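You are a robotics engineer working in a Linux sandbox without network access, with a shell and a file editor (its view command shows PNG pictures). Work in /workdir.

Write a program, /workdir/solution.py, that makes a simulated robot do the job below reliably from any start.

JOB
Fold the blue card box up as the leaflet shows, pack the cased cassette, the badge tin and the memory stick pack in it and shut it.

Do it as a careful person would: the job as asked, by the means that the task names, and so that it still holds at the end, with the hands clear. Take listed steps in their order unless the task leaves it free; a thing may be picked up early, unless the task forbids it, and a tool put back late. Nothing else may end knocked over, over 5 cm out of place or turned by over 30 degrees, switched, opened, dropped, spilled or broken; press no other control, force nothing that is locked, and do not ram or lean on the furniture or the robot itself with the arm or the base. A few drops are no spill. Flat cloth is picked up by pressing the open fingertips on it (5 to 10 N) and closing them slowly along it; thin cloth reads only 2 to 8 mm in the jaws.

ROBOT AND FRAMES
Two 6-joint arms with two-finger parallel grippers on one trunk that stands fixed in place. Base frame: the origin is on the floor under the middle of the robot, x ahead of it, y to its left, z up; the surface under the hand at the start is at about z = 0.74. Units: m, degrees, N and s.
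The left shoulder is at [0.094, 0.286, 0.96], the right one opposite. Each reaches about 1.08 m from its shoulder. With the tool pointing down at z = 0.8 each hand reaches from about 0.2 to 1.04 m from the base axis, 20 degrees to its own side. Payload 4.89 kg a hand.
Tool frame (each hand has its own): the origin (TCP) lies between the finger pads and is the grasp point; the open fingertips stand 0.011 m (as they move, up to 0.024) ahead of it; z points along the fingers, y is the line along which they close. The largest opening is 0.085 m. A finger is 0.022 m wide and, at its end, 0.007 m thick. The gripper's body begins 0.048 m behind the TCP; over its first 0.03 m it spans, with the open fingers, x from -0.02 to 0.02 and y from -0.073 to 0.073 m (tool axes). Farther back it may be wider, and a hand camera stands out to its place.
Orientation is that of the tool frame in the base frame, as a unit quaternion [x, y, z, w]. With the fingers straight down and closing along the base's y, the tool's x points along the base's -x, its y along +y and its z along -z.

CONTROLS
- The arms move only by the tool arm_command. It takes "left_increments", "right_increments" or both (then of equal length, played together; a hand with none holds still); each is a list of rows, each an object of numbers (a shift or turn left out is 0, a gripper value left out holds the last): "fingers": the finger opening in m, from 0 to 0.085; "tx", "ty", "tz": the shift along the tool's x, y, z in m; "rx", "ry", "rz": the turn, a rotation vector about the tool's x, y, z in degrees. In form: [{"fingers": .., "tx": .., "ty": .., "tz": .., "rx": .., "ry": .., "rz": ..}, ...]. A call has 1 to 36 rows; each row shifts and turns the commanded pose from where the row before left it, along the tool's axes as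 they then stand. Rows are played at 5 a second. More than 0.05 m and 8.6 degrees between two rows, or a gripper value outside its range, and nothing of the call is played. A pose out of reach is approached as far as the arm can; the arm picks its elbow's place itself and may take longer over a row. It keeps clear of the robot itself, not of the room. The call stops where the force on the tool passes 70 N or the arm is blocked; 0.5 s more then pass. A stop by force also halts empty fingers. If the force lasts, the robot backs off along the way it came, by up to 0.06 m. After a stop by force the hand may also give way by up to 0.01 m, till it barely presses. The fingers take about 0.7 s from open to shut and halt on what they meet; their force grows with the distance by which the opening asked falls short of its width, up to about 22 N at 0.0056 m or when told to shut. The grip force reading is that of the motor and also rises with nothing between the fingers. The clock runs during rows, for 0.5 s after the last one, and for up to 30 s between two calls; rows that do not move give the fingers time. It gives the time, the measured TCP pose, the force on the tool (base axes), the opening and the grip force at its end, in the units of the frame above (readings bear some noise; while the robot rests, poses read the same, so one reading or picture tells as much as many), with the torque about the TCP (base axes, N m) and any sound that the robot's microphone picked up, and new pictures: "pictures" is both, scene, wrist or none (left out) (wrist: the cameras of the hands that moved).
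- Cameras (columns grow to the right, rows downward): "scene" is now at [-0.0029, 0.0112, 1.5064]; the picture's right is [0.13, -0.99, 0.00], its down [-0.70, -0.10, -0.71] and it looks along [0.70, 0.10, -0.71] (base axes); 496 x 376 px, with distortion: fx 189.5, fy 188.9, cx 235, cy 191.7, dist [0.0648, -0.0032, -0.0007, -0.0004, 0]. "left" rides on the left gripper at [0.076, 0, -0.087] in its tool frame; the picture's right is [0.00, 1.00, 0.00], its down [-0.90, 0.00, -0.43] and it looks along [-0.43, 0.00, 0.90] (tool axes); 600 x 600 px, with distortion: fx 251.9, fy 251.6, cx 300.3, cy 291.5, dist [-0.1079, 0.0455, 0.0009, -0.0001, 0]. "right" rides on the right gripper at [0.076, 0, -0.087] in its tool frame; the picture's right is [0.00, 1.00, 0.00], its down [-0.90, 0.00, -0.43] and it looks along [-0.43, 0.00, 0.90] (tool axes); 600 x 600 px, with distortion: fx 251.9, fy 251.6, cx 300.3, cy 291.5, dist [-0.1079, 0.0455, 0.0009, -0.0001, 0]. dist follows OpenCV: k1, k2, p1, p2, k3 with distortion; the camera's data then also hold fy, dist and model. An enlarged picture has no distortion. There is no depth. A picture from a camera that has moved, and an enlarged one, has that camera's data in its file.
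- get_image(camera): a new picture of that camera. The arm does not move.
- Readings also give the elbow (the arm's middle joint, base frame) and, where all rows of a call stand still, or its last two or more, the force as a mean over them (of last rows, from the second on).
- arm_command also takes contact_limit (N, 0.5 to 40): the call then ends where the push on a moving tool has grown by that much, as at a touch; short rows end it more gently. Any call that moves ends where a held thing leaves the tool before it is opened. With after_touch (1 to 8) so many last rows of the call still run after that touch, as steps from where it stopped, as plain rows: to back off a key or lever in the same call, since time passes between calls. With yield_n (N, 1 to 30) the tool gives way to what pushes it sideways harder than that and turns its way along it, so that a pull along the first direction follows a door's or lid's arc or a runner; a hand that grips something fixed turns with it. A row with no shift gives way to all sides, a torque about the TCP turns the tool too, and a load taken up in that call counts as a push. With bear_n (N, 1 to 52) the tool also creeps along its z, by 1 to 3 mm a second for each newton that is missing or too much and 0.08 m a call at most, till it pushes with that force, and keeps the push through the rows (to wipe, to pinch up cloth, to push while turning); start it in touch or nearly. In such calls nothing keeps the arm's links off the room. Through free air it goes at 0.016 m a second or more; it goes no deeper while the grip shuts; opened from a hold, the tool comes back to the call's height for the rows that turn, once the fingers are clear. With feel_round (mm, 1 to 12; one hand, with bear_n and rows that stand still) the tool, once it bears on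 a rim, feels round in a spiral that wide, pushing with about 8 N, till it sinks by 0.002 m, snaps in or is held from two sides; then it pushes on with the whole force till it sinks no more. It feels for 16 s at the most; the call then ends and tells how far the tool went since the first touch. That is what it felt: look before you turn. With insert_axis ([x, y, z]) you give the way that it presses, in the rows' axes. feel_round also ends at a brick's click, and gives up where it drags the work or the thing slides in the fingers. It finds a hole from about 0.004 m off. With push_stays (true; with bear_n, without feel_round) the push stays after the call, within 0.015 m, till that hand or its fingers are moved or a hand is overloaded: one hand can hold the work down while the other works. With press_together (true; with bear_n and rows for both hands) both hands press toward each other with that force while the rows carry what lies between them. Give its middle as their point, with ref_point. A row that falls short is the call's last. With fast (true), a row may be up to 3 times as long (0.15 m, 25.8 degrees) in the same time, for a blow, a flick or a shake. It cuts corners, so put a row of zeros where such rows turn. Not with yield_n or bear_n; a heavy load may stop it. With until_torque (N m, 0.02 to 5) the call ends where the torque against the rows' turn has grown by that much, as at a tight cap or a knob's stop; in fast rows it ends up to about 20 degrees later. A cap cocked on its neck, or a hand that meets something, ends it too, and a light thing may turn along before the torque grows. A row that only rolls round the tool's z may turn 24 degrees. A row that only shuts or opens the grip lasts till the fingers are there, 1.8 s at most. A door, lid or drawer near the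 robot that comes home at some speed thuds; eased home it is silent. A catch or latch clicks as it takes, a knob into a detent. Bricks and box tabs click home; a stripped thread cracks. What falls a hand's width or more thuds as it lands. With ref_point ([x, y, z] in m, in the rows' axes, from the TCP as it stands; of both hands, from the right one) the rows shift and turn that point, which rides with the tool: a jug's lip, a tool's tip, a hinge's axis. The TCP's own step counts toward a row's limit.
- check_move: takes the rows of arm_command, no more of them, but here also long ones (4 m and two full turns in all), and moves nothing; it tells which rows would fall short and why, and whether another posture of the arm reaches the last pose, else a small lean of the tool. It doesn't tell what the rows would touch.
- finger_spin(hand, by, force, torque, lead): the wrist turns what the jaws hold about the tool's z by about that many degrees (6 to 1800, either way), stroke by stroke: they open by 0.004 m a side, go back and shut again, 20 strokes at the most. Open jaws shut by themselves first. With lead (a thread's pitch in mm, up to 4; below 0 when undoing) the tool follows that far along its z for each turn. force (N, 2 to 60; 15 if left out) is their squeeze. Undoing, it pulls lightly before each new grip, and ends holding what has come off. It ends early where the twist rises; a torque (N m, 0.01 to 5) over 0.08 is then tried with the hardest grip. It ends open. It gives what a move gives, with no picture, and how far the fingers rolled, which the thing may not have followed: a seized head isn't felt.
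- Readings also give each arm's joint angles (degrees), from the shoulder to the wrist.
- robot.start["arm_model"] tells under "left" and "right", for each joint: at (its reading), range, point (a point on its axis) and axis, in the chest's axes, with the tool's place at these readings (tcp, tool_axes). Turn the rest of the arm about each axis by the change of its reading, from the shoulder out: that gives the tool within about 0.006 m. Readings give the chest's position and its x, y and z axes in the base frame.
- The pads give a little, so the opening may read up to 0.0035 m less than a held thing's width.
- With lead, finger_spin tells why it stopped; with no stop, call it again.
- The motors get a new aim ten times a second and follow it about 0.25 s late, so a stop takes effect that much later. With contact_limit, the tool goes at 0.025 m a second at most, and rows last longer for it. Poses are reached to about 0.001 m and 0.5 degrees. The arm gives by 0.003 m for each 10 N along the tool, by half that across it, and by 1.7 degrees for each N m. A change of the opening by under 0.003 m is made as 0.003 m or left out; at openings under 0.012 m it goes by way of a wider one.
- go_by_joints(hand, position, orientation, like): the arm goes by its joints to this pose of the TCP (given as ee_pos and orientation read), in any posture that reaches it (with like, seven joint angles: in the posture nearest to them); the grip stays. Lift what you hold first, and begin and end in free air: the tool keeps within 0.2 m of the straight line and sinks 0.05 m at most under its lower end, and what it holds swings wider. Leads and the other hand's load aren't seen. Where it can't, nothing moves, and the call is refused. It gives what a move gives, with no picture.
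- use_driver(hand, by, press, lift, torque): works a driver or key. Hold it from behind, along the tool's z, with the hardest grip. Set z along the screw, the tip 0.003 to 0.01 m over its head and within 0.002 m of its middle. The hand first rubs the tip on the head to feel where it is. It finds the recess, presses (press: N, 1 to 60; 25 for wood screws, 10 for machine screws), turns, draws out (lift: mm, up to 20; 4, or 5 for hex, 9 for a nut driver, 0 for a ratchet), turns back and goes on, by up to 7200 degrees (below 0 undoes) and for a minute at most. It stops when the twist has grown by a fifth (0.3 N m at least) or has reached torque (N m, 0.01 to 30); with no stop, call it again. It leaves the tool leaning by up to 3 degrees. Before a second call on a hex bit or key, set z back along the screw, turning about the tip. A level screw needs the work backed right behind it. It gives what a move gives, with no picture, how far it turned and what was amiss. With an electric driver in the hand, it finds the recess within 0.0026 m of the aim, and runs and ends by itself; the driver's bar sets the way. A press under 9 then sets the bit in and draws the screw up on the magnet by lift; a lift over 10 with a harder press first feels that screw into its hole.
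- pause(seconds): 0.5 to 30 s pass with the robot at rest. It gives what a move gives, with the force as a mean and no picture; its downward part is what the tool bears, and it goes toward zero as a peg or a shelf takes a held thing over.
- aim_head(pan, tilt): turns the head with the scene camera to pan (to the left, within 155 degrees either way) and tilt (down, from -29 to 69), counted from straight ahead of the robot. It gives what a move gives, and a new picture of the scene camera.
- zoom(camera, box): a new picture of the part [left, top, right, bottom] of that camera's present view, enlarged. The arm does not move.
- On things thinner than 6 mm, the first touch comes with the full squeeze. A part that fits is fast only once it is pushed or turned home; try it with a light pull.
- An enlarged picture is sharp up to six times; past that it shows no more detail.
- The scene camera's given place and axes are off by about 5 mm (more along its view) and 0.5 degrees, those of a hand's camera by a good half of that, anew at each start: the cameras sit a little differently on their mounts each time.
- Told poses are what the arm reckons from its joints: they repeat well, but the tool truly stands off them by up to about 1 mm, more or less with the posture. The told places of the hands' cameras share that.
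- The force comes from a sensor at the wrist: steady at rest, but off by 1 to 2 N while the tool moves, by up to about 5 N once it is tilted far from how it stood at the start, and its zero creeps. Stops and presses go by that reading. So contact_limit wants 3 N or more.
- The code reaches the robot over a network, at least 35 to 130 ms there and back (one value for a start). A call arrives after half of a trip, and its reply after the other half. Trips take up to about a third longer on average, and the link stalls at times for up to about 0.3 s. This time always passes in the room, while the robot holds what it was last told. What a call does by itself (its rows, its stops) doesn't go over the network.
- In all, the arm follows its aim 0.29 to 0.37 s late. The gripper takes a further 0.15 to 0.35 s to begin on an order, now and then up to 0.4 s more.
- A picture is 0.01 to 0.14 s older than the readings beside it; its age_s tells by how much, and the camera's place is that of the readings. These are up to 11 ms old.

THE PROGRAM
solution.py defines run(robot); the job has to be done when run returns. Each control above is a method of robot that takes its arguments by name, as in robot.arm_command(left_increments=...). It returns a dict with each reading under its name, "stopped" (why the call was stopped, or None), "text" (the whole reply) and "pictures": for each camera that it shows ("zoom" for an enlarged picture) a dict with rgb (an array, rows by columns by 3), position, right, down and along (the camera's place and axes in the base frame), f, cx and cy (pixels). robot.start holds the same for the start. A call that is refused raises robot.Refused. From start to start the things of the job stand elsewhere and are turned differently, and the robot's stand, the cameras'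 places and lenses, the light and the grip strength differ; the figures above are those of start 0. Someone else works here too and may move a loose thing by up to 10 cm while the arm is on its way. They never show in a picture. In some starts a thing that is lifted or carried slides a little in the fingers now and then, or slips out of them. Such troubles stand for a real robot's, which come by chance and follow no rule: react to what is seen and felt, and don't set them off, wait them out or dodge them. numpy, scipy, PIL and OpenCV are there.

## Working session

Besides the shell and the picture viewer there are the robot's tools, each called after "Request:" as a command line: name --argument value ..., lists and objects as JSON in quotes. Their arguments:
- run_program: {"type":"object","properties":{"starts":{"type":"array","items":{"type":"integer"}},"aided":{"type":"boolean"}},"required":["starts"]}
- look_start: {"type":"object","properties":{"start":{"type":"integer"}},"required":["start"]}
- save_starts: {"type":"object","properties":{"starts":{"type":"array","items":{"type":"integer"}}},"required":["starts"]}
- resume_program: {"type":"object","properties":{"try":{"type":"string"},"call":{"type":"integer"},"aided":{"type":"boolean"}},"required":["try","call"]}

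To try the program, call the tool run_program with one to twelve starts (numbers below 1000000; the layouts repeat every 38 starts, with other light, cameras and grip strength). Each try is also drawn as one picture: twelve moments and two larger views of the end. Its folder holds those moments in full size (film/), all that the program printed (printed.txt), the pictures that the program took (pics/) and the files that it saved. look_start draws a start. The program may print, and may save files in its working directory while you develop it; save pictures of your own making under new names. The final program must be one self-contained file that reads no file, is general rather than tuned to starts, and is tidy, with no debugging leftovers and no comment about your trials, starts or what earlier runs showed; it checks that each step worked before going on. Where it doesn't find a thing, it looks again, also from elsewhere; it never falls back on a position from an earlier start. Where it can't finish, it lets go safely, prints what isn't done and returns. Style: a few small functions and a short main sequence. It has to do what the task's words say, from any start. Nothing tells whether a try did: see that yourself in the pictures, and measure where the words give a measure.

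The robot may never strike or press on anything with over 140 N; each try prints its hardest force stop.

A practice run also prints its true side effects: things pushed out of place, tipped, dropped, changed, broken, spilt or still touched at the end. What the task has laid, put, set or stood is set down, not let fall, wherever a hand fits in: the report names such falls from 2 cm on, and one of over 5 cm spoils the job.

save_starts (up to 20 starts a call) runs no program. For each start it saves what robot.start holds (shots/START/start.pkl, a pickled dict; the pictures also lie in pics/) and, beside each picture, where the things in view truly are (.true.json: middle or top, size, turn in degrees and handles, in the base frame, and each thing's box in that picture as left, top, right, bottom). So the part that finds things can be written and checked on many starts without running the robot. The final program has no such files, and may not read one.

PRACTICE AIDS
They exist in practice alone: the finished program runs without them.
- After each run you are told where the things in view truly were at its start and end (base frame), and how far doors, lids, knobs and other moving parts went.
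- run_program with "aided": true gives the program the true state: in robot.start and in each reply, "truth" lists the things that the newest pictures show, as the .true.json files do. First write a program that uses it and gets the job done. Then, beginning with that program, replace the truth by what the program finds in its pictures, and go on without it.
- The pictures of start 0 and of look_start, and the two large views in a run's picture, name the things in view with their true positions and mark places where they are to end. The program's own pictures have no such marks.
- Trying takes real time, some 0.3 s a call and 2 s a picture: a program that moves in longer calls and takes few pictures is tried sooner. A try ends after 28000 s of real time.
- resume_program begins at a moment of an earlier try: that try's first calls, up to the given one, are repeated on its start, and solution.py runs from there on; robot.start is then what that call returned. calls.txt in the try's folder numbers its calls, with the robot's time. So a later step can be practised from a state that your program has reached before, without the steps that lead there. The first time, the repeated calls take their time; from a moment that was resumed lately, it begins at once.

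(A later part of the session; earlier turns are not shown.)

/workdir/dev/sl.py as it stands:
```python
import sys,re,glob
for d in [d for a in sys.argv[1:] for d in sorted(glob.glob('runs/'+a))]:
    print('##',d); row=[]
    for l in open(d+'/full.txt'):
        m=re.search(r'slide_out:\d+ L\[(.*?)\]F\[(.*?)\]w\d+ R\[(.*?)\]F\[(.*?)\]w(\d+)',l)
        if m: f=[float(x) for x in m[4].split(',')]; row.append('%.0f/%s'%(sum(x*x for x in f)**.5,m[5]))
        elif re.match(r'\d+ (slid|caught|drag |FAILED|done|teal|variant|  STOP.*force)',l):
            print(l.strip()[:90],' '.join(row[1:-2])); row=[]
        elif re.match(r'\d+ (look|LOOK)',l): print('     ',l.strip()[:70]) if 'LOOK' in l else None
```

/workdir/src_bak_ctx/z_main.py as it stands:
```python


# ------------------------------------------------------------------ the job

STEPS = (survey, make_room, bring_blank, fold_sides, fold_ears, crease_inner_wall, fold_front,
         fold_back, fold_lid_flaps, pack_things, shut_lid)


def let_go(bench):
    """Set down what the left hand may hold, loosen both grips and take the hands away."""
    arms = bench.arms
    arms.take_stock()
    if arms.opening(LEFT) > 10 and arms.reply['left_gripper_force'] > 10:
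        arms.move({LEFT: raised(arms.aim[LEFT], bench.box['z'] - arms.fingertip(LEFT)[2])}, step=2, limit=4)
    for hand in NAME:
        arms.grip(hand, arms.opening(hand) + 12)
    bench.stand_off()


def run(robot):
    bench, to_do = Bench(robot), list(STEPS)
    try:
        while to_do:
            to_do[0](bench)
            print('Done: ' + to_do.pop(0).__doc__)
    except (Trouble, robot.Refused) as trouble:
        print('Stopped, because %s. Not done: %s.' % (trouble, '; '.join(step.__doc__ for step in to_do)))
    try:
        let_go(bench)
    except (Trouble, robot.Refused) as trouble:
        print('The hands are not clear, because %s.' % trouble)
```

```bash
cd /workdir; cat src/f_start.py src/f_tshirt.py src/z_main.py
```

```text
# ------------------------------------------------------------------ bringing the blank before the robot

def survey(bench):
    """find the blank and the table"""
    bench.stand_off()
    bench.aim_head(5, 50)
    bench.search_box(350, range(0, 360, 3))
    bench.look()
    over = bench.square(bench.box['x'], bench.box['y'])
    bench.arms.move({LEFT: over.tip(0, 0, HOVER, attitude(-90))})
    bench.arms.move({LEFT: over.tip(0, 0, 40, attitude(-90))})
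    if not bench.arms.move({LEFT: over.tip(0, 0, -40, attitude(-90))}, step=2, limit=4):
        raise Trouble('the table was not felt')
    bench.box['z'] = bench.arms.fingertip(LEFT)[2] - CARD
    bench.calibrate()
    bench.stand_off()
    bench.find_edge()
    bench.find_limits()


def turning_room(bench):
    """The y about which the blank's middle can turn to lie square, and how far left it then sweeps."""
    outline = np.vstack([outline for _, outline in PANELS.values()]) - MIDDLE * Y
    ys = np.array([outline @ turn(Z, yaw)[1] for yaw in np.linspace(bench.box['yaw'], -90, 20)])
    pivot = max(bench.work_y, bench.right_limit + 10 - ys.min())
    return pivot, pivot + ys.max()


def make_room(bench, beside=15):
    """move the things to pack out of the way"""
    for _ in range(8):
        bench.look()
        swept = max(turning_room(bench)[1] + 15, np.vstack(panel_corners(bench.box))[:, 1].max() + beside)
        moved = False
        for later, name in zip((2, 1, 0), STANCES):
            thing = bench.locate(name)
            line = max(swept, bench.work_y + (300 if thing.size[2] > 40 else 205))
            half = (thing.size[0] * abs(sin(thing.yaw)) + thing.size[1] * abs(cos(thing.yaw))) / 2
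            if thing.place[1] - half < line:
                bench.stand_off()
                least = max(swept, bench.work_y + 205) + 45
                spot = free_spot(bench, bench.clutter(), max(least, line + 45), least + 90 * later)
                put_aside(bench, bench.seen_from_above(name, thing.place) or bench.locate(name), spot)
                moved = True
        if not moved:
            return
    raise Trouble('the things to pack could not be moved out of the way')


def drag(bench, shift, swing):
    """One stroke with fingertips pressed on the blank. They slip on it, so they go farther than it does."""
    frame, arms = bench.frame, bench.arms
    middle, left = frame.point(0, MIDDLE), sin(frame.yaw + swing / 2) ** 3
    spots = {LEFT: frame.point(72 * left, -52), RIGHT: frame.point(-68 * left, 235)} if swing else {LEFT: frame.origin}

    def pose(hand, share, z):
        place = middle + share * shift / 0.85 + turn(Z, share * swing / 0.9) @ (spots[hand] - middle)
        return Frame(place, -90).tip(0, 0, z, attitude(90 * hand, 12, 90 - 90 * hand), 40)

    arms.move({hand: [pose(hand, 0, 120), pose(hand, 0, 14)] for hand in spots})
    arms.move({hand: pose(hand, 0, -1) for hand in spots}, step=4)
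    shares = np.linspace(0, 1, int(np.linalg.norm(shift) / 20 + abs(swing) / 7) + 2)[1:]
    bench.box['yaw'] += swing / 2
    bench.box['x'], bench.box['y'], _ = middle + 0.7 * shift - bench.frame.axes @ Y * MIDDLE
    arms.move({hand: [pose(hand, share, -1) for share in shares] for hand in spots})


def shove(bench, action, *arguments):
    """Do something that moves the blank, and find it again."""
    bench.arms.attempt(action, bench, *arguments)
    bench.step_aside()
    bench.search_box(90, bench.box['yaw'] + np.arange(-24, 25, 2))
    bench.look()


def bring_blank(bench):
    """lay the blank square before the robot"""
    bench.look()
    for _ in range(24):
        swing = -90 - bench.box['yaw']
        shift = bench.spot(bench.work_x + MIDDLE, turning_room(bench)[0]) - bench.frame.point(0, MIDDLE)
        distance = np.linalg.norm(shift)
        if distance < 20 and abs(swing) < 8:
            return bench.calibrate()
        if distance > 45 or abs(swing) < 8:
            shove(bench, drag, shift * min(1, 110 / distance), 0)
        else:
            shove(bench, drag, shift, np.clip(swing, -30, 30))
    raise Trouble('the blank does not follow the fingers')


# ------------------------------------------------------------------ a shirt that has caught on the blank

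def shirt_points(bench, reach):
    """Points of the table, 3 mm apart, where the shirt shows within this reach of the blank."""
    corners = np.vstack(panel_corners(bench.box))
    view = bench.close_up([corners], reach)
    xs, ys = (np.arange(max(low - reach, least), high + reach, 3) for low, high, least
              in zip(corners.min(0), corners.max(0), (bench.edge, -1000)))
    teal = np.uint8(view.top_view(view.teal(), xs, ys, bench.box['z']) > 0.5)
    _, labels = cv2.connectedComponents(cv2.morphologyEx(teal, cv2.MORPH_OPEN, np.ones((3, 3))))
    largest = labels == 1 + np.bincount(labels.ravel(), minlength=2)[1:].argmax()
    return np.array([bench.spot(xs[i], ys[j]) for i, j in np.argwhere(largest)]).reshape(-1, 3)


def caught_cloth(bench):
    """The points of the shirt that lie on the blank or touch it."""
    points = shirt_points(bench, 40)
    return points[np.any([within(name, bench.frame.local(points), 9) for name in PANELS], 0)]


def covered_creases(bench, caught):
    """The lid's creases that have cloth on them and that the left hand can hold. For each: a frame where
    the cloth begins, with u toward the crease's nearer end, how far that end is, and the place to hold."""
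    for name in carried_by('lid')[1:]:
        ends = [bench.frame.point(u, v) for u, v, _ in PANELS[name][1][:2]]
        inner, outer = sorted(ends, key=lambda end: -np.linalg.norm(end - caught.mean(0)))
        line, length = Frame(inner, azimuth(outer - inner)), np.linalg.norm(outer - inner)
        along, across, _ = line.local(caught).T
        start = along[np.abs(across) < 9].min(initial=length)
        holds = [line.point(u, 0) + 28 * bench.frame.axes @ NORMALS[name][0] for u in np.arange(-5, start - 45, 10)]
        holds = [hold for hold in holds if np.linalg.norm(hold - shoulder(hold)) < 990]
        if start < length and holds:
            yield Frame(line.point(start, 0), line.yaw), length - start, holds[0]


def pinch_cloth(bench, line, held):
    """Gather the cloth at a frame's origin in the right hand's jaws. Gives the hand's pose along that frame."""
    arms = bench.arms

    def jaws(u, z, opening=None):
        return line.tip(u, 0, z, held, opening, 0)

    arms.move({RIGHT: [jaws(0, 160, 70), jaws(0, 80)]})
    arms.move({RIGHT: jaws(0, -2)}, step=5, limit=14)
    arms.move({RIGHT: [jaws(0, 5 - opening / 11, opening) for opening in range(60, -1, -10)]})
    arms.grip(RIGHT, 0)
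    arms.move({RIGHT: jaws(0, 8)}, step=5)
    return jaws


def slide_out(bench, line, length, hold):
    """Hold the blank down and draw the cloth along the crease that it is caught in, and out at its end."""
    arms, hold = bench.arms, bench.square(*hold[:2]).tip(0, 0, CARD + 5, attitude(-90, 35, 200))
    jaws = pinch_cloth(bench, Frame(line.point(20, 0), line.yaw), attitude(nearest(0, -45 - line.yaw, 180), 8, 0))
    arms.move({LEFT: raised(hold, 90)})
    arms.press(LEFT, hold, 46)
    for u in np.arange(8, length + 110, 8):
        arms.move({RIGHT: jaws(u, 8)}, step=3)
        pull = np.linalg.norm(arms.force(RIGHT))
        if pull > 41 or arms.opening(RIGHT) < 0.8 or (u > length and pull < 3):
            break
    arms.move({RIGHT: jaws(max(u - 1.5 * pull, 0), 10)}, step=5)
    arms.grip(RIGHT, 60)
    arms.lift(RIGHT, bench.box['z'] + HOVER)
    arms.move({LEFT: raised(hold, 8)}, step=3)


def return_shirt(bench, home):
    """Draw the shirt back until its middle is about where it was."""
    for _ in range(4):
        middle = shirt_points(bench, 400).mean(0)
        off = home - middle
        if np.linalg.norm(off) < 32:
            return
        jaws = pinch_cloth(bench, bench.square(*(middle + 30 * unit(off))[:2]), attitude(0))
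        bench.arms.move({RIGHT: Pose(jaws(0, 20).position + unit(off) * min(np.linalg.norm(off), 90))},
                        step=8, limit=15)
        bench.arms.grip(RIGHT, WIDE)
        bench.stand_off()


def free_blank(bench):
    """get the blank clear of the shirt"""
    bench.stand_off()
    caught = caught_cloth(bench)
    if not len(caught):
        return
    home = shirt_points(bench, 400).mean(0)
    away = unit(caught.mean(0) - home)
    goal = bench.frame.origin + 60 * away
    make_room(bench, 170)
    for _ in range(16):
        crease, off = next(covered_creases(bench, caught), None), goal - bench.frame.origin
        if np.linalg.norm(off) > 40:
            shove(bench, drag, unit(off) * min(np.linalg.norm(off), 70), 0)
        elif crease:
            shove(bench, slide_out, *crease)
        else:
            shove(bench, drag, off + 45 * away, 0)
        bench.stand_off()
        caught = caught_cloth(bench)
        if not len(caught):
            break
    return_shirt(bench, home)
    if len(caught):
        raise Trouble('the shirt does not come off the blank')
    bench.find_limits()


# ------------------------------------------------------------------ the job

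STEPS = (survey, free_blank, make_room, bring_blank, fold_sides, fold_ears, crease_inner_wall,
         fold_front, fold_back, fold_lid_flaps, pack_things, shut_lid)


def let_go(bench):
    """Set down what the left hand may hold, loosen both grips and take the hands away."""
    arms = bench.arms
    arms.take_stock()
    if arms.opening(LEFT) > 10 and arms.reply['left_gripper_force'] > 10:
        arms.move({LEFT: raised(arms.aim[LEFT], bench.box['z'] - arms.fingertip(LEFT)[2])}, step=2, limit=4)
    for hand in NAME:
        arms.grip(hand, arms.opening(hand) + 12)
    bench.stand_off()


def run(robot):
    bench, to_do = Bench(robot), list(STEPS)
    try:
        while to_do:
            to_do[0](bench)
            print('Done: ' + to_do.pop(0).__doc__)
    except (Trouble, robot.Refused) as trouble:
        print('Stopped, because %s. Not done: %s.' % (trouble, '; '.join(step.__doc__ for step in to_do)))
    try:
        let_go(bench)
    except (Trouble, robot.Refused) as trouble:
        print('The hands are not clear, because %s.' % trouble)
```

```bash
cd /workdir; python3 dev/sl.py '098_*' | cut -c1-220 | head -150
```

```text
## runs/098_start10
25 caught 287 [ 27.3 294.5] 
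26 teal 4312 [ 691.5 -569.9] 
97 drag [-14.1  58.4] 0 
104 caught 279 [ 25.9 295.2] 
107 drag [-17.   51.2] 0 
114 caught 281 [ 26.8 294.7] 
136 slid [  3.8 265.5] 84 [-92.7 237.5] 0/2 0/2 3/2 7/2 12/3 1/0
143 caught 327 [ 37.3 292.9] 
146 drag [-19.4 -38.1] 0 
153 caught 332 [ 31.6 292.5] 
157 drag [-16.4  43.2] 0 
164 caught 293 [ 33.4 293.3] 
168 drag [  6.9 -43. ] 0 
175 caught 362 [ 34.6 291.8] 
178 drag [-11.8  39.9] 0 
185 caught 310 [ 35.3 293. ] 
188 drag [  6.8 -39.6] 0 
196 caught 368 [ 36.1 291.8] 
199 drag [-10.9  41.1] 0 
206 caught 314 [ 36.  293.3] 
209 drag [  7.2 -41.3] 0 
217 caught 332 [ 31.  290.8] 
220 drag [-10.7  42. ] 0 
227 caught 319 [ 36.5 293.2] 
230 drag [  7.2 -39.5] 0 
237 caught 366 [ 35.1 291.5] 
241 drag [-10.4  41.4] 0 
248 caught 326 [ 36.5 293.1] 
251 drag [  7.4 -39.6] 0 
259 caught 372 [ 37.4 291.2] 
262 drag [-12.9  42.4] 0 
269 caught 331 [ 37.9 292.9] 
272 drag [  6.5 -39.9] 0 
279 caught 373 [ 36.7 291.4] 
280 teal 5670 [ 693.8 -530. ] 
290 teal 5642 [ 685.8 -548.4] 
290 FAILED Traceback (most recent call last): 
## runs/098_start47
25 caught 823 [-88.3 239.2] 
26 teal 4457 [ 690.8 -521. ] 
119 drag [-22.2  56. ] 0 
126 caught 811 [-87.9 242.3] 
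160 slid [-38.4 265.5] 49 [ 92.7 237.5] 16/8 18/8 20/8 24/9 26/10 24/10 27/10 31/10 36/10 36/10 30/10 35/10 29/10 34/10 35/10 40/11 39/12 38/12 40/12
167 caught 458 [-88.7 247.6] 
170 drag [-43.1  28. ] 0 
178 caught 465 [-91.4 246.4] 
198 slid [-42.1 265.5] 46 [ 92.7 237.5] 8/2 6/1 5/1 3/1 2/1 2/0
205 caught 433 [-93.7 243.5] 
221 slid [-44.3 265.5] 43 [ 92.7 237.5] 1/0
228 caught 352 [-99.5 249.2] 
231 drag [20.9 66.8] 0 
238 caught 367 [-91.8 245.2] 
242 drag [30.3 63.1] 0 
249 caught 357 [-90.  246.5] 
252 drag [14.9 37.4] 0 
260 caught 351 [-90.4 246.5] 
283 slid [-45.7 265.5] 42 [ 92.7 237.5] 4/2 8/2 15/3 11/2 19/3 21/4 24/5 1/2
290 caught 284 [-96.6 249.1] 
322 slid [-59.6 265.5] 28 [ 92.7 237.5] 14/4 19/4 25/4 30/4 24/4 20/4 25/5 15/3 24/4 22/3 30/5 8/2 10/2 15/2 21/2 23/2 27/2
329 caught 49 [-106.1  267.6] 
332 drag [ 39.4 -17.6] 0 
340 caught 35 [-111.   269.6] 
343 drag [-2.5 38.3] 0 
351 caught 40 [-103.4  269.9] 
354 drag [ 14.6 -39.9] 0 
362 caught 67 [-110.2  262.7] 
380 slid [-93.3 255.5] 4 [-65.3 123. ] 3/9 3/9 3/9
387 caught 12 [-131.7  224.3] 
390 drag [-12.5  48.6] 0 
398 caught 0 
399 teal 5562 [ 640.4 -493.1] 
409 teal 5532 [ 682.2 -513.1] 
410 done t=821 
## runs/098_start48
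25 caught 289 [ 27.5 294.6] 
26 teal 4445 [ 693.8 -571.4] 
96 drag [-14.3  58.3] 0 
104 caught 275 [ 26.3 294.4] 
107 drag [-15.6  49.5] 0 
115 caught 281 [ 28.  294.7] 
121 slide_out_B:1610 L[-91,237,95]F[4,1,2]w0 R[23,267,7]F[1,0,1]w3 
128 slide_out_B:1620 L[-93,237,8]F[5,5,36]w0 R[31,267,8]F[-1,1,1]w3 
129 slide_out_B:1620 L[-93,238,8]F[9,-4,45]w0 R[38,267,8]F[-9,2,1]w3 
130 slide_out_B:1620 L[-92,238,8]F[11,-5,46]w0 R[42,267,9]F[-16,1,0]w2 
131 slide_out_B:1620 L[-90,239,8]F[18,-5,47]w0 R[48,266,10]F[-24,-2,-2]w3 
132 slide_out_B:1620 L[-87,240,8]F[24,-3,48]w0 R[53,266,10]F[-32,-4,-4]w3 
133 slide_out_B:1620 L[-85,241,8]F[28,0,48]w0 R[59,264,10]F[-38,-7,-4]w3 
134 slide_out_B:1618 L[-88,241,8]F[21,1,47]w0 R[64,263,10]F[-21,-10,0]w3 
135 slide_out_B:1620 L[-87,242,8]F[22,2,47]w0 R[71,264,10]F[-23,-9,-0]w3 
136 slide_out_B:1620 L[-87,242,8]F[22,2,47]w0 R[78,264,10]F[-25,-8,-0]w3 
137 slide_out_B:1620 L[-87,242,8]F[22,2,47]w0 R[85,264,11]F[-30,-9,-2]w3 
138 slide_out_B:1620 L[-85,242,8]F[26,3,48]w0 R[90,264,11]F[-37,-8,-3]w3 
139 slide_out_B:1618 L[-87,242,8]F[23,2,48]w0 R[95,264,11]F[-23,-10,-0]w3 
140 slide_out_B:1620 L[-87,242,8]F[23,3,48]w0 R[100,264,11]F[-33,-8,-2]w3 
141 slide_out_B:1618 L[-88,242,8]F[21,3,48]w0 R[104,265,11]F[-22,-9,-0]w2 
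142 slide_out_B:1620 L[-88,242,8]F[22,2,48]w0 R[108,265,11]F[-33,-8,-2]w3 
143 slide_out_B:1618 L[-87,242,8]F[22,3,47]w0 R[111,265,11]F[-24,-8,-0]w3 
144 slide_out_B:1620 L[-87,242,8]F[23,3,48]w0 R[115,266,12]F[-33,-8,-1]w3 
145 slide_out_B:1618 L[-88,242,8]F[19,4,46]w0 R[126,269,8]F[1,-0,0]w2 
145 slid B [  2.8 265.5] 85 2/3 9/3 16/2 24/3 33/3 39/3 w23/3 25/3 27/3 32/3 38/3 w25/3 34 
146 slide_out_B:1623 L[-88,242,8]F[19,4,46]w0 R[124,269,10]F[1,-0,0]w2 
149 slide_out_B:1626 L[-93,236,14]F[5,1,2]w0 R[124,269,140]F[1,0,0]w60 
156 caught 56 [ 77.8 299.8] 
159 drag [-17.6 -47.3] 0 
167 caught 185 [ 69.6 292.4] 
173 slide_out_B:1610 L[-43,238,97]F[4,1,2]w0 R[101,265,8]F[0,0,1]w4 
181 slide_out_B:1620 L[-44,236,8]F[13,-6,44]w0 R[108,265,8]F[1,0,0]w4 
181 slid B [ 80.2 265.5] 7 1/4 
182 slide_out_B:1623 L[-44,236,8]F[13,-6,44]w0 R[107,264,9]F[0,0,0]w4 
185 slide_out_B:1626 L[-44,236,14]F[4,1,2]w0 R[108,264,139]F[0,1,-0]w60 
192 caught 151 [ 63.  298.5] 
195 drag [-13.8  42.3] 0 
203 caught 71 [ 69.3 303.8] 
206 drag [  7.  -41.4] 0 
213 caught 266 [ 61.6 292.5] 
219 slide_out_B:1610 L[-52,238,100]F[4,1,2]w0 R[98,266,6]F[1,1,0]w5 
227 slide_out_B:1620 L[-51,239,8]F[11,-5,40]w0 R[105,266,6]F[1,0,1]w5 
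228 slide_out_B:1620 L[-51,239,8]F[11,-5,40]w0 R[112,266,6]F[-1,1,0]w5 
228 slid B [ 75.6 265.5] 12 1/5 1/5 
229 slide_out_B:1623 L[-51,239,8]F[11,-5,40]w0 R[112,266,8]F[0,-0,-0]w5 
232 slide_out_B:1626 L[-51,238,17]F[4,2,2]w0 R[111,266,137]F[1,-0,0]w61 
239 caught 262 [ 59.1 294.8] 
245 slide_out_B:1610 L[-52,236,97]F[4,1,2]w0 R[101,267,7]F[0,1,0]w5 
253 slide_out_B:1620 L[-51,237,8]F[13,-7,45]w0 R[109,267,8]F[-0,0,1]w5 
254 slide_out_B:1620 L[-51,237,8]F[13,-7,45]w0 R[117,267,7]F[0,0,0]w5 
254 slid B [ 79.2 265.5] 9 1/5 1/5 
255 slide_out_B:1623 L[-51,237,8]F[13,-7,45]w0 R[116,267,9]F[0,0,0]w5 
258 slide_out_B:1626 L[-52,236,14]F[4,1,2]w0 R[116,267,138]F[0,1,0]w60 
265 caught 195 [ 61.7 296.7] 
269 drag [-11.8  40.1] 0 
276 caught 0 
277 teal 5462 [ 653.4 -523.3] 
287 teal 5470 [ 693.9 -560.7] 
288 done t=600 
## runs/098_start51
25 caught 1029 [-53.8 259.9] 
26 teal 4464 [ 742.4 -571.4] 
97 drag [-20.7  56.2] 0 
104 caught 949 [-50.1 262.5] 
143 slid [  2.  265.5] 90 [ 92.7 237.5] 11/8 11/8 13/8 17/8 19/8 19/8 20/8 18/8 15/8 14/8 13/8 13/8 12/8 13/8 14/8 9/8 13/8 14/8 16/8 9/8 11/8 8/8 6/8 9/8
150 caught 363 [-77.5 267. ] 
177 slid [-47.7 265.5] 40 [ 92.7 237.5] 9/7 10/7 15/7 19/5 27/6 34/6 37/7 38/7 34/5 35/6 36/6 42/6
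184 caught 129 [-82.8 284.6] 
187 drag [ 0.7 46.1] 0 
194 caught 162 [-84.2 266.7] 
197 drag [ 7.5 52.4] 0 
204 caught 164 [-82.2 264.1] 
226 slid [-47.9 265.5] 40 [ 92.7 237.5] 7/4 15/4 22/4 31/5 37/5 39/5 45/5
233 caught 157 [-89.7 264.6] 
```

```bash
cd /workdir; cat src/a_core.py src/b_model.py
```

```text
"""Fold the blue card box, pack the cassette, the badge tin and the memory stick pack, and shut it.

Lengths are in mm and angles in degrees. The box's frame has its origin on the table under the
middle of the base, with u to the right and v toward the lid. Card springs back, so every crease
is bent past its goal, held there, and then measured with the scene camera.
"""
import re
from collections import namedtuple

import cv2
import numpy as np
from scipy.optimize import least_squares
from scipy.spatial.transform import Rotation

X, Y, Z = np.eye(3)
LEFT, RIGHT = -1, 1
NAME = {LEFT: 'left', RIGHT: 'right'}
CARD = 3.0                       # thickness of the card
WIDE = 85                        # the jaws' largest opening
FINGER = 10.3                    # half the width of a finger
STIFFNESS = 3.3                  # N for each mm that a pressing hand is overdriven, at the most

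Pose = namedtuple('Pose', 'position rotation opening', defaults=(None, None, None))


class Trouble(Exception):
    """A step cannot be finished."""


class Stopped(Trouble):
    """A hand met too much force, or did not meet what it should."""


# ------------------------------------------------------------------ geometry

def cos(angle):
    return np.cos(np.radians(angle))


def sin(angle):
    return np.sin(np.radians(angle))


def unit(vector):
    return vector / np.linalg.norm(vector, axis=-1, keepdims=True)


def azimuth(vector):
    return np.degrees(np.arctan2(vector[1], vector[0]))


def turn(axis, angle):
    return Rotation.from_rotvec(np.multiply(axis, angle), degrees=True).as_matrix()


def nearest(angle, reference, period=360):
    return reference + (angle - reference + period / 2) % period - period / 2


def attitude(spin=0, lean=0, toward=0):
    """Fingers down, the hand's back leaning toward an azimuth (0: +u, 90: +v).

    At spin 0 the jaws close along u and the camera is on the -v side; at +90 it is on the +u side.
    """
    return turn(turn(Z, toward) @ Y, lean) @ turn(Z, spin + 90) @ np.diag([-1.0, 1, -1])


def finger_reach(opening):
    """How far the fingertips stand ahead of the tool point at this opening."""
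    return np.sqrt(57.15 ** 2 - (opening / 2 - 5.5) ** 2) - 32.6


class Frame:
    """A level frame on the table."""

    def __init__(self, origin, yaw):
        self.origin, self.yaw, self.axes = np.array(origin, float), yaw, turn(Z, yaw)

    def point(self, u, v, z=0):
        return self.origin + self.axes @ [u, v, z]

    def local(self, point):
        return (point - self.origin) @ self.axes

    def tip(self, u, v, z, held, opening=0, shaped=None):
        """The pose that puts the fingertips (as they stand at the opening `shaped`) at u, v, z."""
        rotation = self.axes @ held
        reach = finger_reach(opening if shaped is None else shaped)
        return Pose(self.point(u, v, z) - rotation[:, 2] * reach, rotation, opening)


def raised(pose, height):
    return pose._replace(position=pose.position + Z * height)


def abreast(pose, start, end):
    """The pose on the line from start to end that is nearest to this one."""
    way = end.position - start.position
    share = (pose.position - start.position) @ way / (way @ way + 1e-9)
    swing = Rotation.from_matrix(end.rotation @ start.rotation.T).as_rotvec(degrees=True)
    return Pose(start.position + share * way, turn(swing, np.clip(share, -1, 1)) @ start.rotation)


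# ------------------------------------------------------------------ arms

class Arms:
    """Drives the hands through absolute poses and keeps the robot's last reply."""

    def __init__(self, robot):
        self.robot, self.reply, self.heard = robot, robot.start, ''
        self.take_stock()

    def take_stock(self):
        self.aim = {hand: self.pose(hand) for hand in NAME}

    def pose(self, hand):
        return Pose(1000 * np.array(self.reply[NAME[hand] + '_ee_pos']),
                    Rotation.from_quat(self.reply[NAME[hand] + '_orientation']).as_matrix())

    def force(self, hand):
        return np.array(self.reply[NAME[hand] + '_wrist_force'])

    def opening(self, hand):
        return 1000 * self.reply[NAME[hand] + '_width']

    def fingertip(self, hand):
        position, rotation, _ = self.pose(hand)
        return position + rotation[:, 2] * finger_reach(self.opening(hand))

    def note(self, reply):
        self.reply = reply
        self.heard += ''.join(line for line in reply['text'].splitlines() if line.startswith('heard'))

    def wait(self, seconds):
        self.note(self.robot.pause(seconds=seconds))

    def grip(self, hand, opening):
        self.move({hand: [Pose(opening=opening)] * 3})

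    def push(self, hand, pose, way, force):
        """From the free pose where the hand is, on to `pose` and along `way` until it pushes with this force."""
        zero, depth = self.force(hand), 0
        for _ in range(6):
            missing = force + (self.force(hand) - zero) @ way
            if missing < 0.07 * force:
                break
            depth = min(depth + min(missing, 38) / STIFFNESS, 26)
            self.move({hand: pose._replace(position=pose.position + way * depth)}, step=3)
        return missing < 0.3 * force

    def press(self, hand, pose, force):
        """Come down on what lies under `pose` and bear on it."""
        self.move({hand: raised(pose, 9)})
        if not self.push(hand, pose, -Z, force):
            raise Stopped('nothing was felt under the %s hand' % NAME[hand])

    def lift(self, hand, height, step=15):
        """Raise the fingertips to a height in the base frame."""
        rise = height - self.aim[hand].position[2] - self.aim[hand].rotation[2, 2] * finger_reach(self.opening(hand))
        if rise > 1:
            self.move({hand: raised(self.aim[hand], rise)._replace(opening=None)}, step=step)

    def attempt(self, action, *arguments):
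        """Carry out an action whose result is looked at next. If it is stopped, loosen both grips."""
        try:
            action(*arguments)
        except Stopped as reason:
            print('Looking again, because %s.' % reason)
            for hand in NAME:
                self.grip(hand, self.opening(hand) + 30)

    def rows(self, paths, step, twist):
        """Split the hands' waypoints into rows of equal number that are short enough."""
        rows, at = {hand: [] for hand in paths}, dict(self.aim)
        for i in range(max(map(len, paths.values()))):
            legs = {}
            for hand, path in paths.items():
                goal = path[i] if i < len(path) else Pose()
                shift = 0 * Z if goal.position is None else goal.position - at[hand].position
                swing = 0 * Z if goal.rotation is None else Rotation.from_matrix(
                    goal.rotation @ at[hand].rotation.T).as_rotvec(degrees=True)
                legs[hand] = shift, swing, goal.opening
            count = int(np.ceil(max(max(np.linalg.norm(shift) / step, np.linalg.norm(swing) / twist, 0.5)
                                    for shift, swing, _ in legs.values()) - 1e-6))
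            for hand, (shift, swing, opening) in legs.items():
                rows[hand] += [Pose(at[hand].position + shift * k, turn(swing, k) @ at[hand].rotation, opening)
                               for k in np.arange(1, count + 1) / count]
                at[hand] = rows[hand][-1]
        return rows

    def increments(self, hand, poses):
        result, at = [], self.aim[hand]
        for pose in poses:
            shift = (pose.position - at.position) @ at.rotation / 1000
            swing = Rotation.from_matrix(at.rotation.T @ pose.rotation).as_rotvec(degrees=True)
            result.append(dict(zip(('tx', 'ty', 'tz', 'rx', 'ry', 'rz'), map(float, [*shift, *swing]))))
            if pose.opening is not None:
                result[-1]['fingers'] = float(np.clip(pose.opening, 0, WIDE)) / 1000
            at = pose
        return result

    def move(self, paths, step=40, twist=8, limit=None, carrying=False):
        """Move through the waypoints. Gives 'touch' at the force limit, 'lost' if the load goes, else None."""
        paths = {hand: [path] if isinstance(path, Pose) else list(path) for hand, path in paths.items()}
        rows, restarts = self.rows(paths, step, twist), 0
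        options = {'contact_limit': limit} if limit else {}
        while any(rows.values()):
            now = {hand: poses[:36] for hand, poses in rows.items()}
            self.note(self.robot.arm_command(pictures='none', **options, **{
                NAME[hand] + '_increments': self.increments(hand, poses) for hand, poses in now.items()}))
            stop, aim = self.reply['stopped'], self.aim
            if not stop:
                for hand, poses in now.items():
                    aim[hand], rows[hand] = poses[-1], rows[hand][36:]
                    if (NAME[hand] + ' hand out of reach' in self.reply['text']
                            and np.linalg.norm(self.pose(hand).position - poses[-1].position) > 4):
                        aim[hand] = self.pose(hand)
                rows = self.rows(rows, 40, 8)
                continue
            done = int(re.search(r'row (\d+)|$', stop)[1] or 1) - 1
            self.take_stock()
            if "row's line" in stop:
                for hand, poses in now.items():
                    self.aim[hand] = abreast(self.aim[hand], ([aim[hand]] + poses)[done], poses[done])
                return 'touch'
            if 'held thing left' not in stop:
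                raise Stopped('an arm was stopped: ' + stop)
            if carrying:
                return 'lost'
            # Card that slides out from between open jaws also ends a call: go on from there.
            restarts += 1
            if restarts > 40:
                raise Trouble('an arm keeps being stopped: ' + stop)
            rows = self.rows({hand: rows[hand][done:] if hand in rows else [aim[hand]] for hand in NAME}, 40, 8)
        return None


# ------------------------------------------------------------------ the blank, as the leaflet draws it

def both_ways(half):
    """A panel that is symmetric about v, from its right half; its first edge is its hinge."""
    return [(-half[0][0], half[0][1])] + half + [(-u, v) for u, v in half[:0:-1]]


def blank_panels():
    """For each panel its parent and its flat outline, which begins with the hinge."""
    panels = {
        'base': (None, both_ways([(96.5, -76.5), (96.5, 76.5)])),
        'front wall': ('base', both_ways([(98.7, -76.5), (98.7, -122)])),
        'wall top': ('front wall', both_ways([(94.5, -122), (94.5, -128.3)])),
        'inner wall': ('wall top', both_ways([(94.5, -128.3), (91.5, -172.5)])),
        'back wall': ('base', both_ways([(97.5, 76.5), (97.5, 122.3)])),
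        'lid': ('back wall', both_ways([(93.3, 122.3), (93.3, 265.5)])),
        'flap': ('lid', both_ways([(87.7, 265.5), (77, 303.3)]))}
    for s, name in NAME.items():
        for part, parent, outline in (
                ('side', 'base', [(96.5, -73.5), (96.5, 73.5), (142, 73.5), (142, -73.5)]),
                ('front ear', name + ' side',
                 [(100.5, -73.5), (140.7, -73.5), (140.7, -112), (130.5, -132.5), (100.5, -132.5)]),
                ('back ear', name + ' side',
                 [(100.5, 73.5), (140.7, 73.5), (140.7, 105), (130.5, 125.5), (100.5, 125.5)]),
                ('wing', 'lid', [(93.3, 128), (93.3, 259), (130.3, 245), (130.3, 169), (125, 158),
                                 (117, 144), (108, 135), (100, 130)])):
            panels[f'{name} {part}'] = parent, [(s * u, v) for u, v in outline]
    return {name: (parent, np.array([(u, v, CARD / 2) for u, v in outline]))
            for name, (parent, outline) in panels.items()}


def outward(outline):
    """The outward normals of a convex outline's edges."""
    normals = unit(np.cross(np.roll(outline, -1, 0) - outline, Z))
    return normals * np.sign(normals[0] @ (outline[0] - outline.mean(0)))


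def within(name, points, margin=0):
    return (points @ NORMALS[name].T < (PANELS[name][1] * NORMALS[name]).sum(1) + margin).all(1)


def border_samples():
    """Points along every panel's border: panel, place, outward normal, and whether it is a cut edge."""
    samples = [(name, a + (b - a) * t, normal) for name, (_, outline) in PANELS.items()
               for a, b, normal in zip(outline, np.roll(outline, -1, 0), NORMALS[name])
               for t in np.linspace(0, 1, int(np.linalg.norm(b - a) / 5) + 2)[1:-1]]
    names, points, normals = map(np.array, zip(*samples))
    cut = ~np.any([within(name, points + normals) for name in PANELS], 0)
    return names, points + 0.7 * normals * ~cut[:, None], normals, cut


PANELS = blank_panels()
NORMALS = {name: outward(outline) for name, (_, outline) in PANELS.items()}
OWNER, BORDER, BORDER_NORMAL, IS_CUT = border_samples()
MIDDLE = 65                      # v of the flat blank's middle
RIM = 47.5                       # height of the folded walls


def placements(box):
    """Each panel's rotation and shift, for a box given by x, y, z, yaw and its crease angles.

    'base' is the tray's tilt about the back crease; like 'back wall' it counts from the table.
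    """
    def hinged(parent, pivot, rotation):
        return parent[0] @ rotation, parent[1] + parent[0] @ (pivot - rotation @ pivot)

    level = turn(Z, box['yaw']), np.array([box['x'], box['y'], box['z']])
    placed = {'base': hinged(level, PANELS['back wall'][1][0], turn(X, -box['base']))}
    for name, (parent, outline) in PANELS.items():
        if parent:
            placed[name] = hinged(level if name == 'back wall' else placed[parent], outline[0],
                                  turn(np.cross(Z, NORMALS[name][0]), box[name]))
    return placed


def carried_by(name):
    """A panel and those that swing with it."""
    return [name] + [other for child, (parent, _) in PANELS.items()
                     if parent == name and child != 'back wall' for other in carried_by(child)]


def panel_corners(box):
    return [PANELS[name][1] @ rotation.T + shift for name, (rotation, shift) in placements(box).items()]


def first_hit(placed, eye, points):
    """How far before each point the line of sight from the eye meets card (-inf: nowhere)."""
    before = np.full(len(points), -np.inf)
    for name, (rotation, shift) in placed.items():
        start, rays = (eye - shift) @ rotation, unit(points - eye) @ rotation
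        length = (CARD / 2 + np.sign(start[2] - CARD / 2) * CARD / 2 - start[2]) / (rays[:, 2] + 1e-12)
        hit = within(name, start + rays * length[:, None])
        before[hit] = np.maximum(before, np.linalg.norm(points - eye, axis=1) - length)[hit]
    return before
```

```bash
cd /workdir; python3 dev/sl.py '098_*' | grep -v slide_out_B | cut -c1-200 | sed -n '/098_start51/,$p' | tail -n +13; cat dev/exp.py | head -90
```

```text
204 caught 164 [-82.2 264.1] 
226 slid [-47.9 265.5] 40 [ 92.7 237.5] 7/4 15/4 22/4 31/5 37/5 39/5 45/5
233 caught 157 [-89.7 264.6] 
262 slid [-66.6 265.5] 21 [ 92.7 237.5] 10/6 8/6 12/6 15/6 20/7 25/7 31/7 29/7 23/6 33/7 38/7 41/8
269 caught 331 [-57.9 285.9] 
273 drag [-53.1  -2.5] 0 
280 caught 268 [-63.7 287.1] 
284 drag [-28.3  43.7] 0 
291 caught 206 [-70.4 288.4] 
294 drag [-9.8  8.6] 0 
301 caught 183 [-69.2 291.5] 
304 drag [ 12.1 -40.4] 0 
312 caught 291 [-62.1 285.1] 
315 drag [-15.4  41.4] 0 
323 caught 176 [-68.3 293.7] 
326 drag [ 10.5 -41.1] 0 
333 caught 337 [-71.  278.7] 
351 slid [-93.3 250.7] 8 [-65.3 123. ] 2/8 2/8
358 caught 94 [-72.1 296.7] 
361 drag [-5.2 18. ] 0 
368 caught 71 [-73.1 301.2] 
371 drag [ 12.9 -38.6] 0 
379 caught 207 [-61.6 286.8] 
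380 teal 4540 [ 824.6 -534.5] 
390 teal 4287 [ 740.3 -569.2] 
390 FAILED Traceback (most recent call last): 
## runs/098_start85
25 caught 814 [-88.1 238.4] 
26 teal 4442 [ 691.8 -521.4] 
97 drag [-22.3  55.7] 0 
104 caught 779 [-88.6 243.6] 
143 slid B [-42.1 265.5] 46 17/7 15/7 17/7 17/7 19/7 23/8 20/8 22/7 21/8 25/8 29/8 35/9 w2 
      152 LOOK FAILED 0.17 535.0,-239.2,-189.4 T(515,-324,165,0)
      156 LOOK FAILED 0.24 499.0,-347.2,-192.0 T(483,-380,169,0)
162 caught 156 [-76.7 268.5] 
165 drag [33.6 61.4] 0 
172 caught 167 [-72.7 266.7] 
175 drag [33.7 61.4] 0 
182 caught 186 [-77.9 268.8] 
186 drag [31.4 62.6] 0 
      191 LOOK FAILED 0.45 482.3,-405.4,-193.2 T(472,-420,168,1)
      195 LOOK FAILED 0.21 454.3,-393.4,-291.0 T(455,-435,172,2)
      199 LOOK FAILED 0.12 482.3,-405.4,-282.0 T(455,-435,172,2)
      203 LOOK FAILED 0.20 458.3,-397.4,-288.0 T(455,-435,172,2)
203 FAILED Traceback (most recent call last): 
## runs/098_start89
25 caught 1043 [-54.  259.3] 
26 teal 4580 [ 743.9 -572.6] 
128 drag [-21.1  56.2] 0 
135 caught 1002 [-49.9 262. ] 
177 slid B [  2.8 265.5] 91 12/6 12/6 13/6 15/6 15/6 17/6 21/6 18/6 12/6 15/6 16/6 18/6 19 
188 caught 138 [-98.3 254.9] 
191 drag [-14.5  38.8] 0 
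198 caught 402 [-82.5 263.6] 
202 drag [-32.5  48.5] 0 
209 caught 278 [-87.8 258.3] 
212 drag [-26.4  54.6] 0 
219 caught 257 [-87.1 254.8] 
245 slid B [-74.8 265.5] 13 13/8 24/8 34/8 w26/8 40/8 w26/8 40/8 w27/8 39/8 w26/8 39/8 w28 
      255 LOOK FAILED 0.30 668.0,-242.8,-155.8 T(685,-262,-155,5) rw=0/29
      259 LOOK FAILED 0.30 744.0,-282.8,-141.0 T(738,-291,-147,6)
      263 LOOK FAILED 0.29 744.0,-282.8,-141.0 T(738,-290,-147,6)
      267 LOOK FAILED 0.31 744.0,-282.8,-141.0 T(738,-290,-147,6)
267 FAILED Traceback (most recent call last): 
def cardmap(b,view,name,z=4):
    F=b.frame; us,vs=np.arange(-260,140,0.5),np.arange(400,60,-0.5)
    P=F.origin+np.stack(np.broadcast_arrays(us[None],vs[:,None],z),-1)@F.axes.T
    im=np.uint8(np.clip(sample(view.picture['rgb'],view.project(P)),0,255))
    for _,o in PANELS.values(): cv2.polylines(im,[np.int32(np.column_stack([(o[:,0]+260)*2,(400-o[:,1])*2]))],True,(255,255,0),1)
    cv2.imwrite('map_%s.png'%name,im[...,::-1])
wrap(globals(),'caught_cloth',lambda r,b:(log('caught',len(r),b.frame.local(r).mean(0)[:2] if len(r) else ''),CM.append('c%d'%len(CM)),cardmap(b,G['view'],CM[-1]),cv2.imwrite('cards.png',np.hstack([cv2.resize(cv2.imread('map_%s.png'%n),(240,204),interpolation=cv2.INTER_AREA) for n in CM[-16:]]))))
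wrap(globals(),'shirt_points',lambda r,b,reach:reach>100 and log('teal',len(r),r.mean(0)[:2]))
wrap(globals(),'drag',lambda r,b,s,w:log('drag',s[:2],round(w)))
wrap(globals(),'slide_out',lambda r,b,l,n,h:log('slid',b.frame.local(l.origin)[:2],round(n),b.frame.local(h)[:2]))
CM=[]
def slide_out_B(bench, line, length, hold):
    arms, hold = bench.arms, bench.square(*hold[:2]).tip(0, 0, CARD + 5, attitude(-90, 35, 200))
    jaws = pinch_cloth(bench, Frame(line.point(20, 0), line.yaw), attitude(nearest(0, -45 - line.yaw, 180), 8, 0))
    arms.move({LEFT: raised(hold, 90)})
    arms.press(LEFT, hold, 46)
    u=w=0; out=[]; side=np.sign(line.axes[:,1]@(line.origin-bench.frame.point(0,190)))
    for _ in range(40):
        pull = np.linalg.norm(arms.force(RIGHT))
        if arms.opening(RIGHT) < 0.8 or (u > length and pull < 3) or u>length+130 or w>6: break
        if pull>33:
            w+=1; p=jaws(u-6,8); o=line.axes[:,1]*side
            arms.move({RIGHT:[p._replace(position=p.position+d) for d in (30*o,30*Z,-30*o)]+[jaws(u,8)]},step=6)
        else:
            u+=8; arms.move({RIGHT: jaws(u, 8)}, step=3)
        out.append('%s%.0f/%.0f'%('w' if pull>33 else '',np.linalg.norm(arms.force(RIGHT)),arms.opening(RIGHT)))
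    log('slid B',bench.frame.local(line.origin)[:2],round(length),*out)
    arms.move({RIGHT: jaws(max(u - 1.5 * pull, 0), 10)}, step=5)
    arms.grip(RIGHT, 60)
    arms.lift(RIGHT, bench.box['z'] + HOVER)
    arms.move({LEFT: raised(hold, 8)}, step=3)
_A=slide_out
def slide_out(b,*a): return (slide_out_B if round(b.robot.start['pictures']['scene']['f'],1) in FB else _A)(b,*a)
FB=[189.2, 255.3, 198.0]
```

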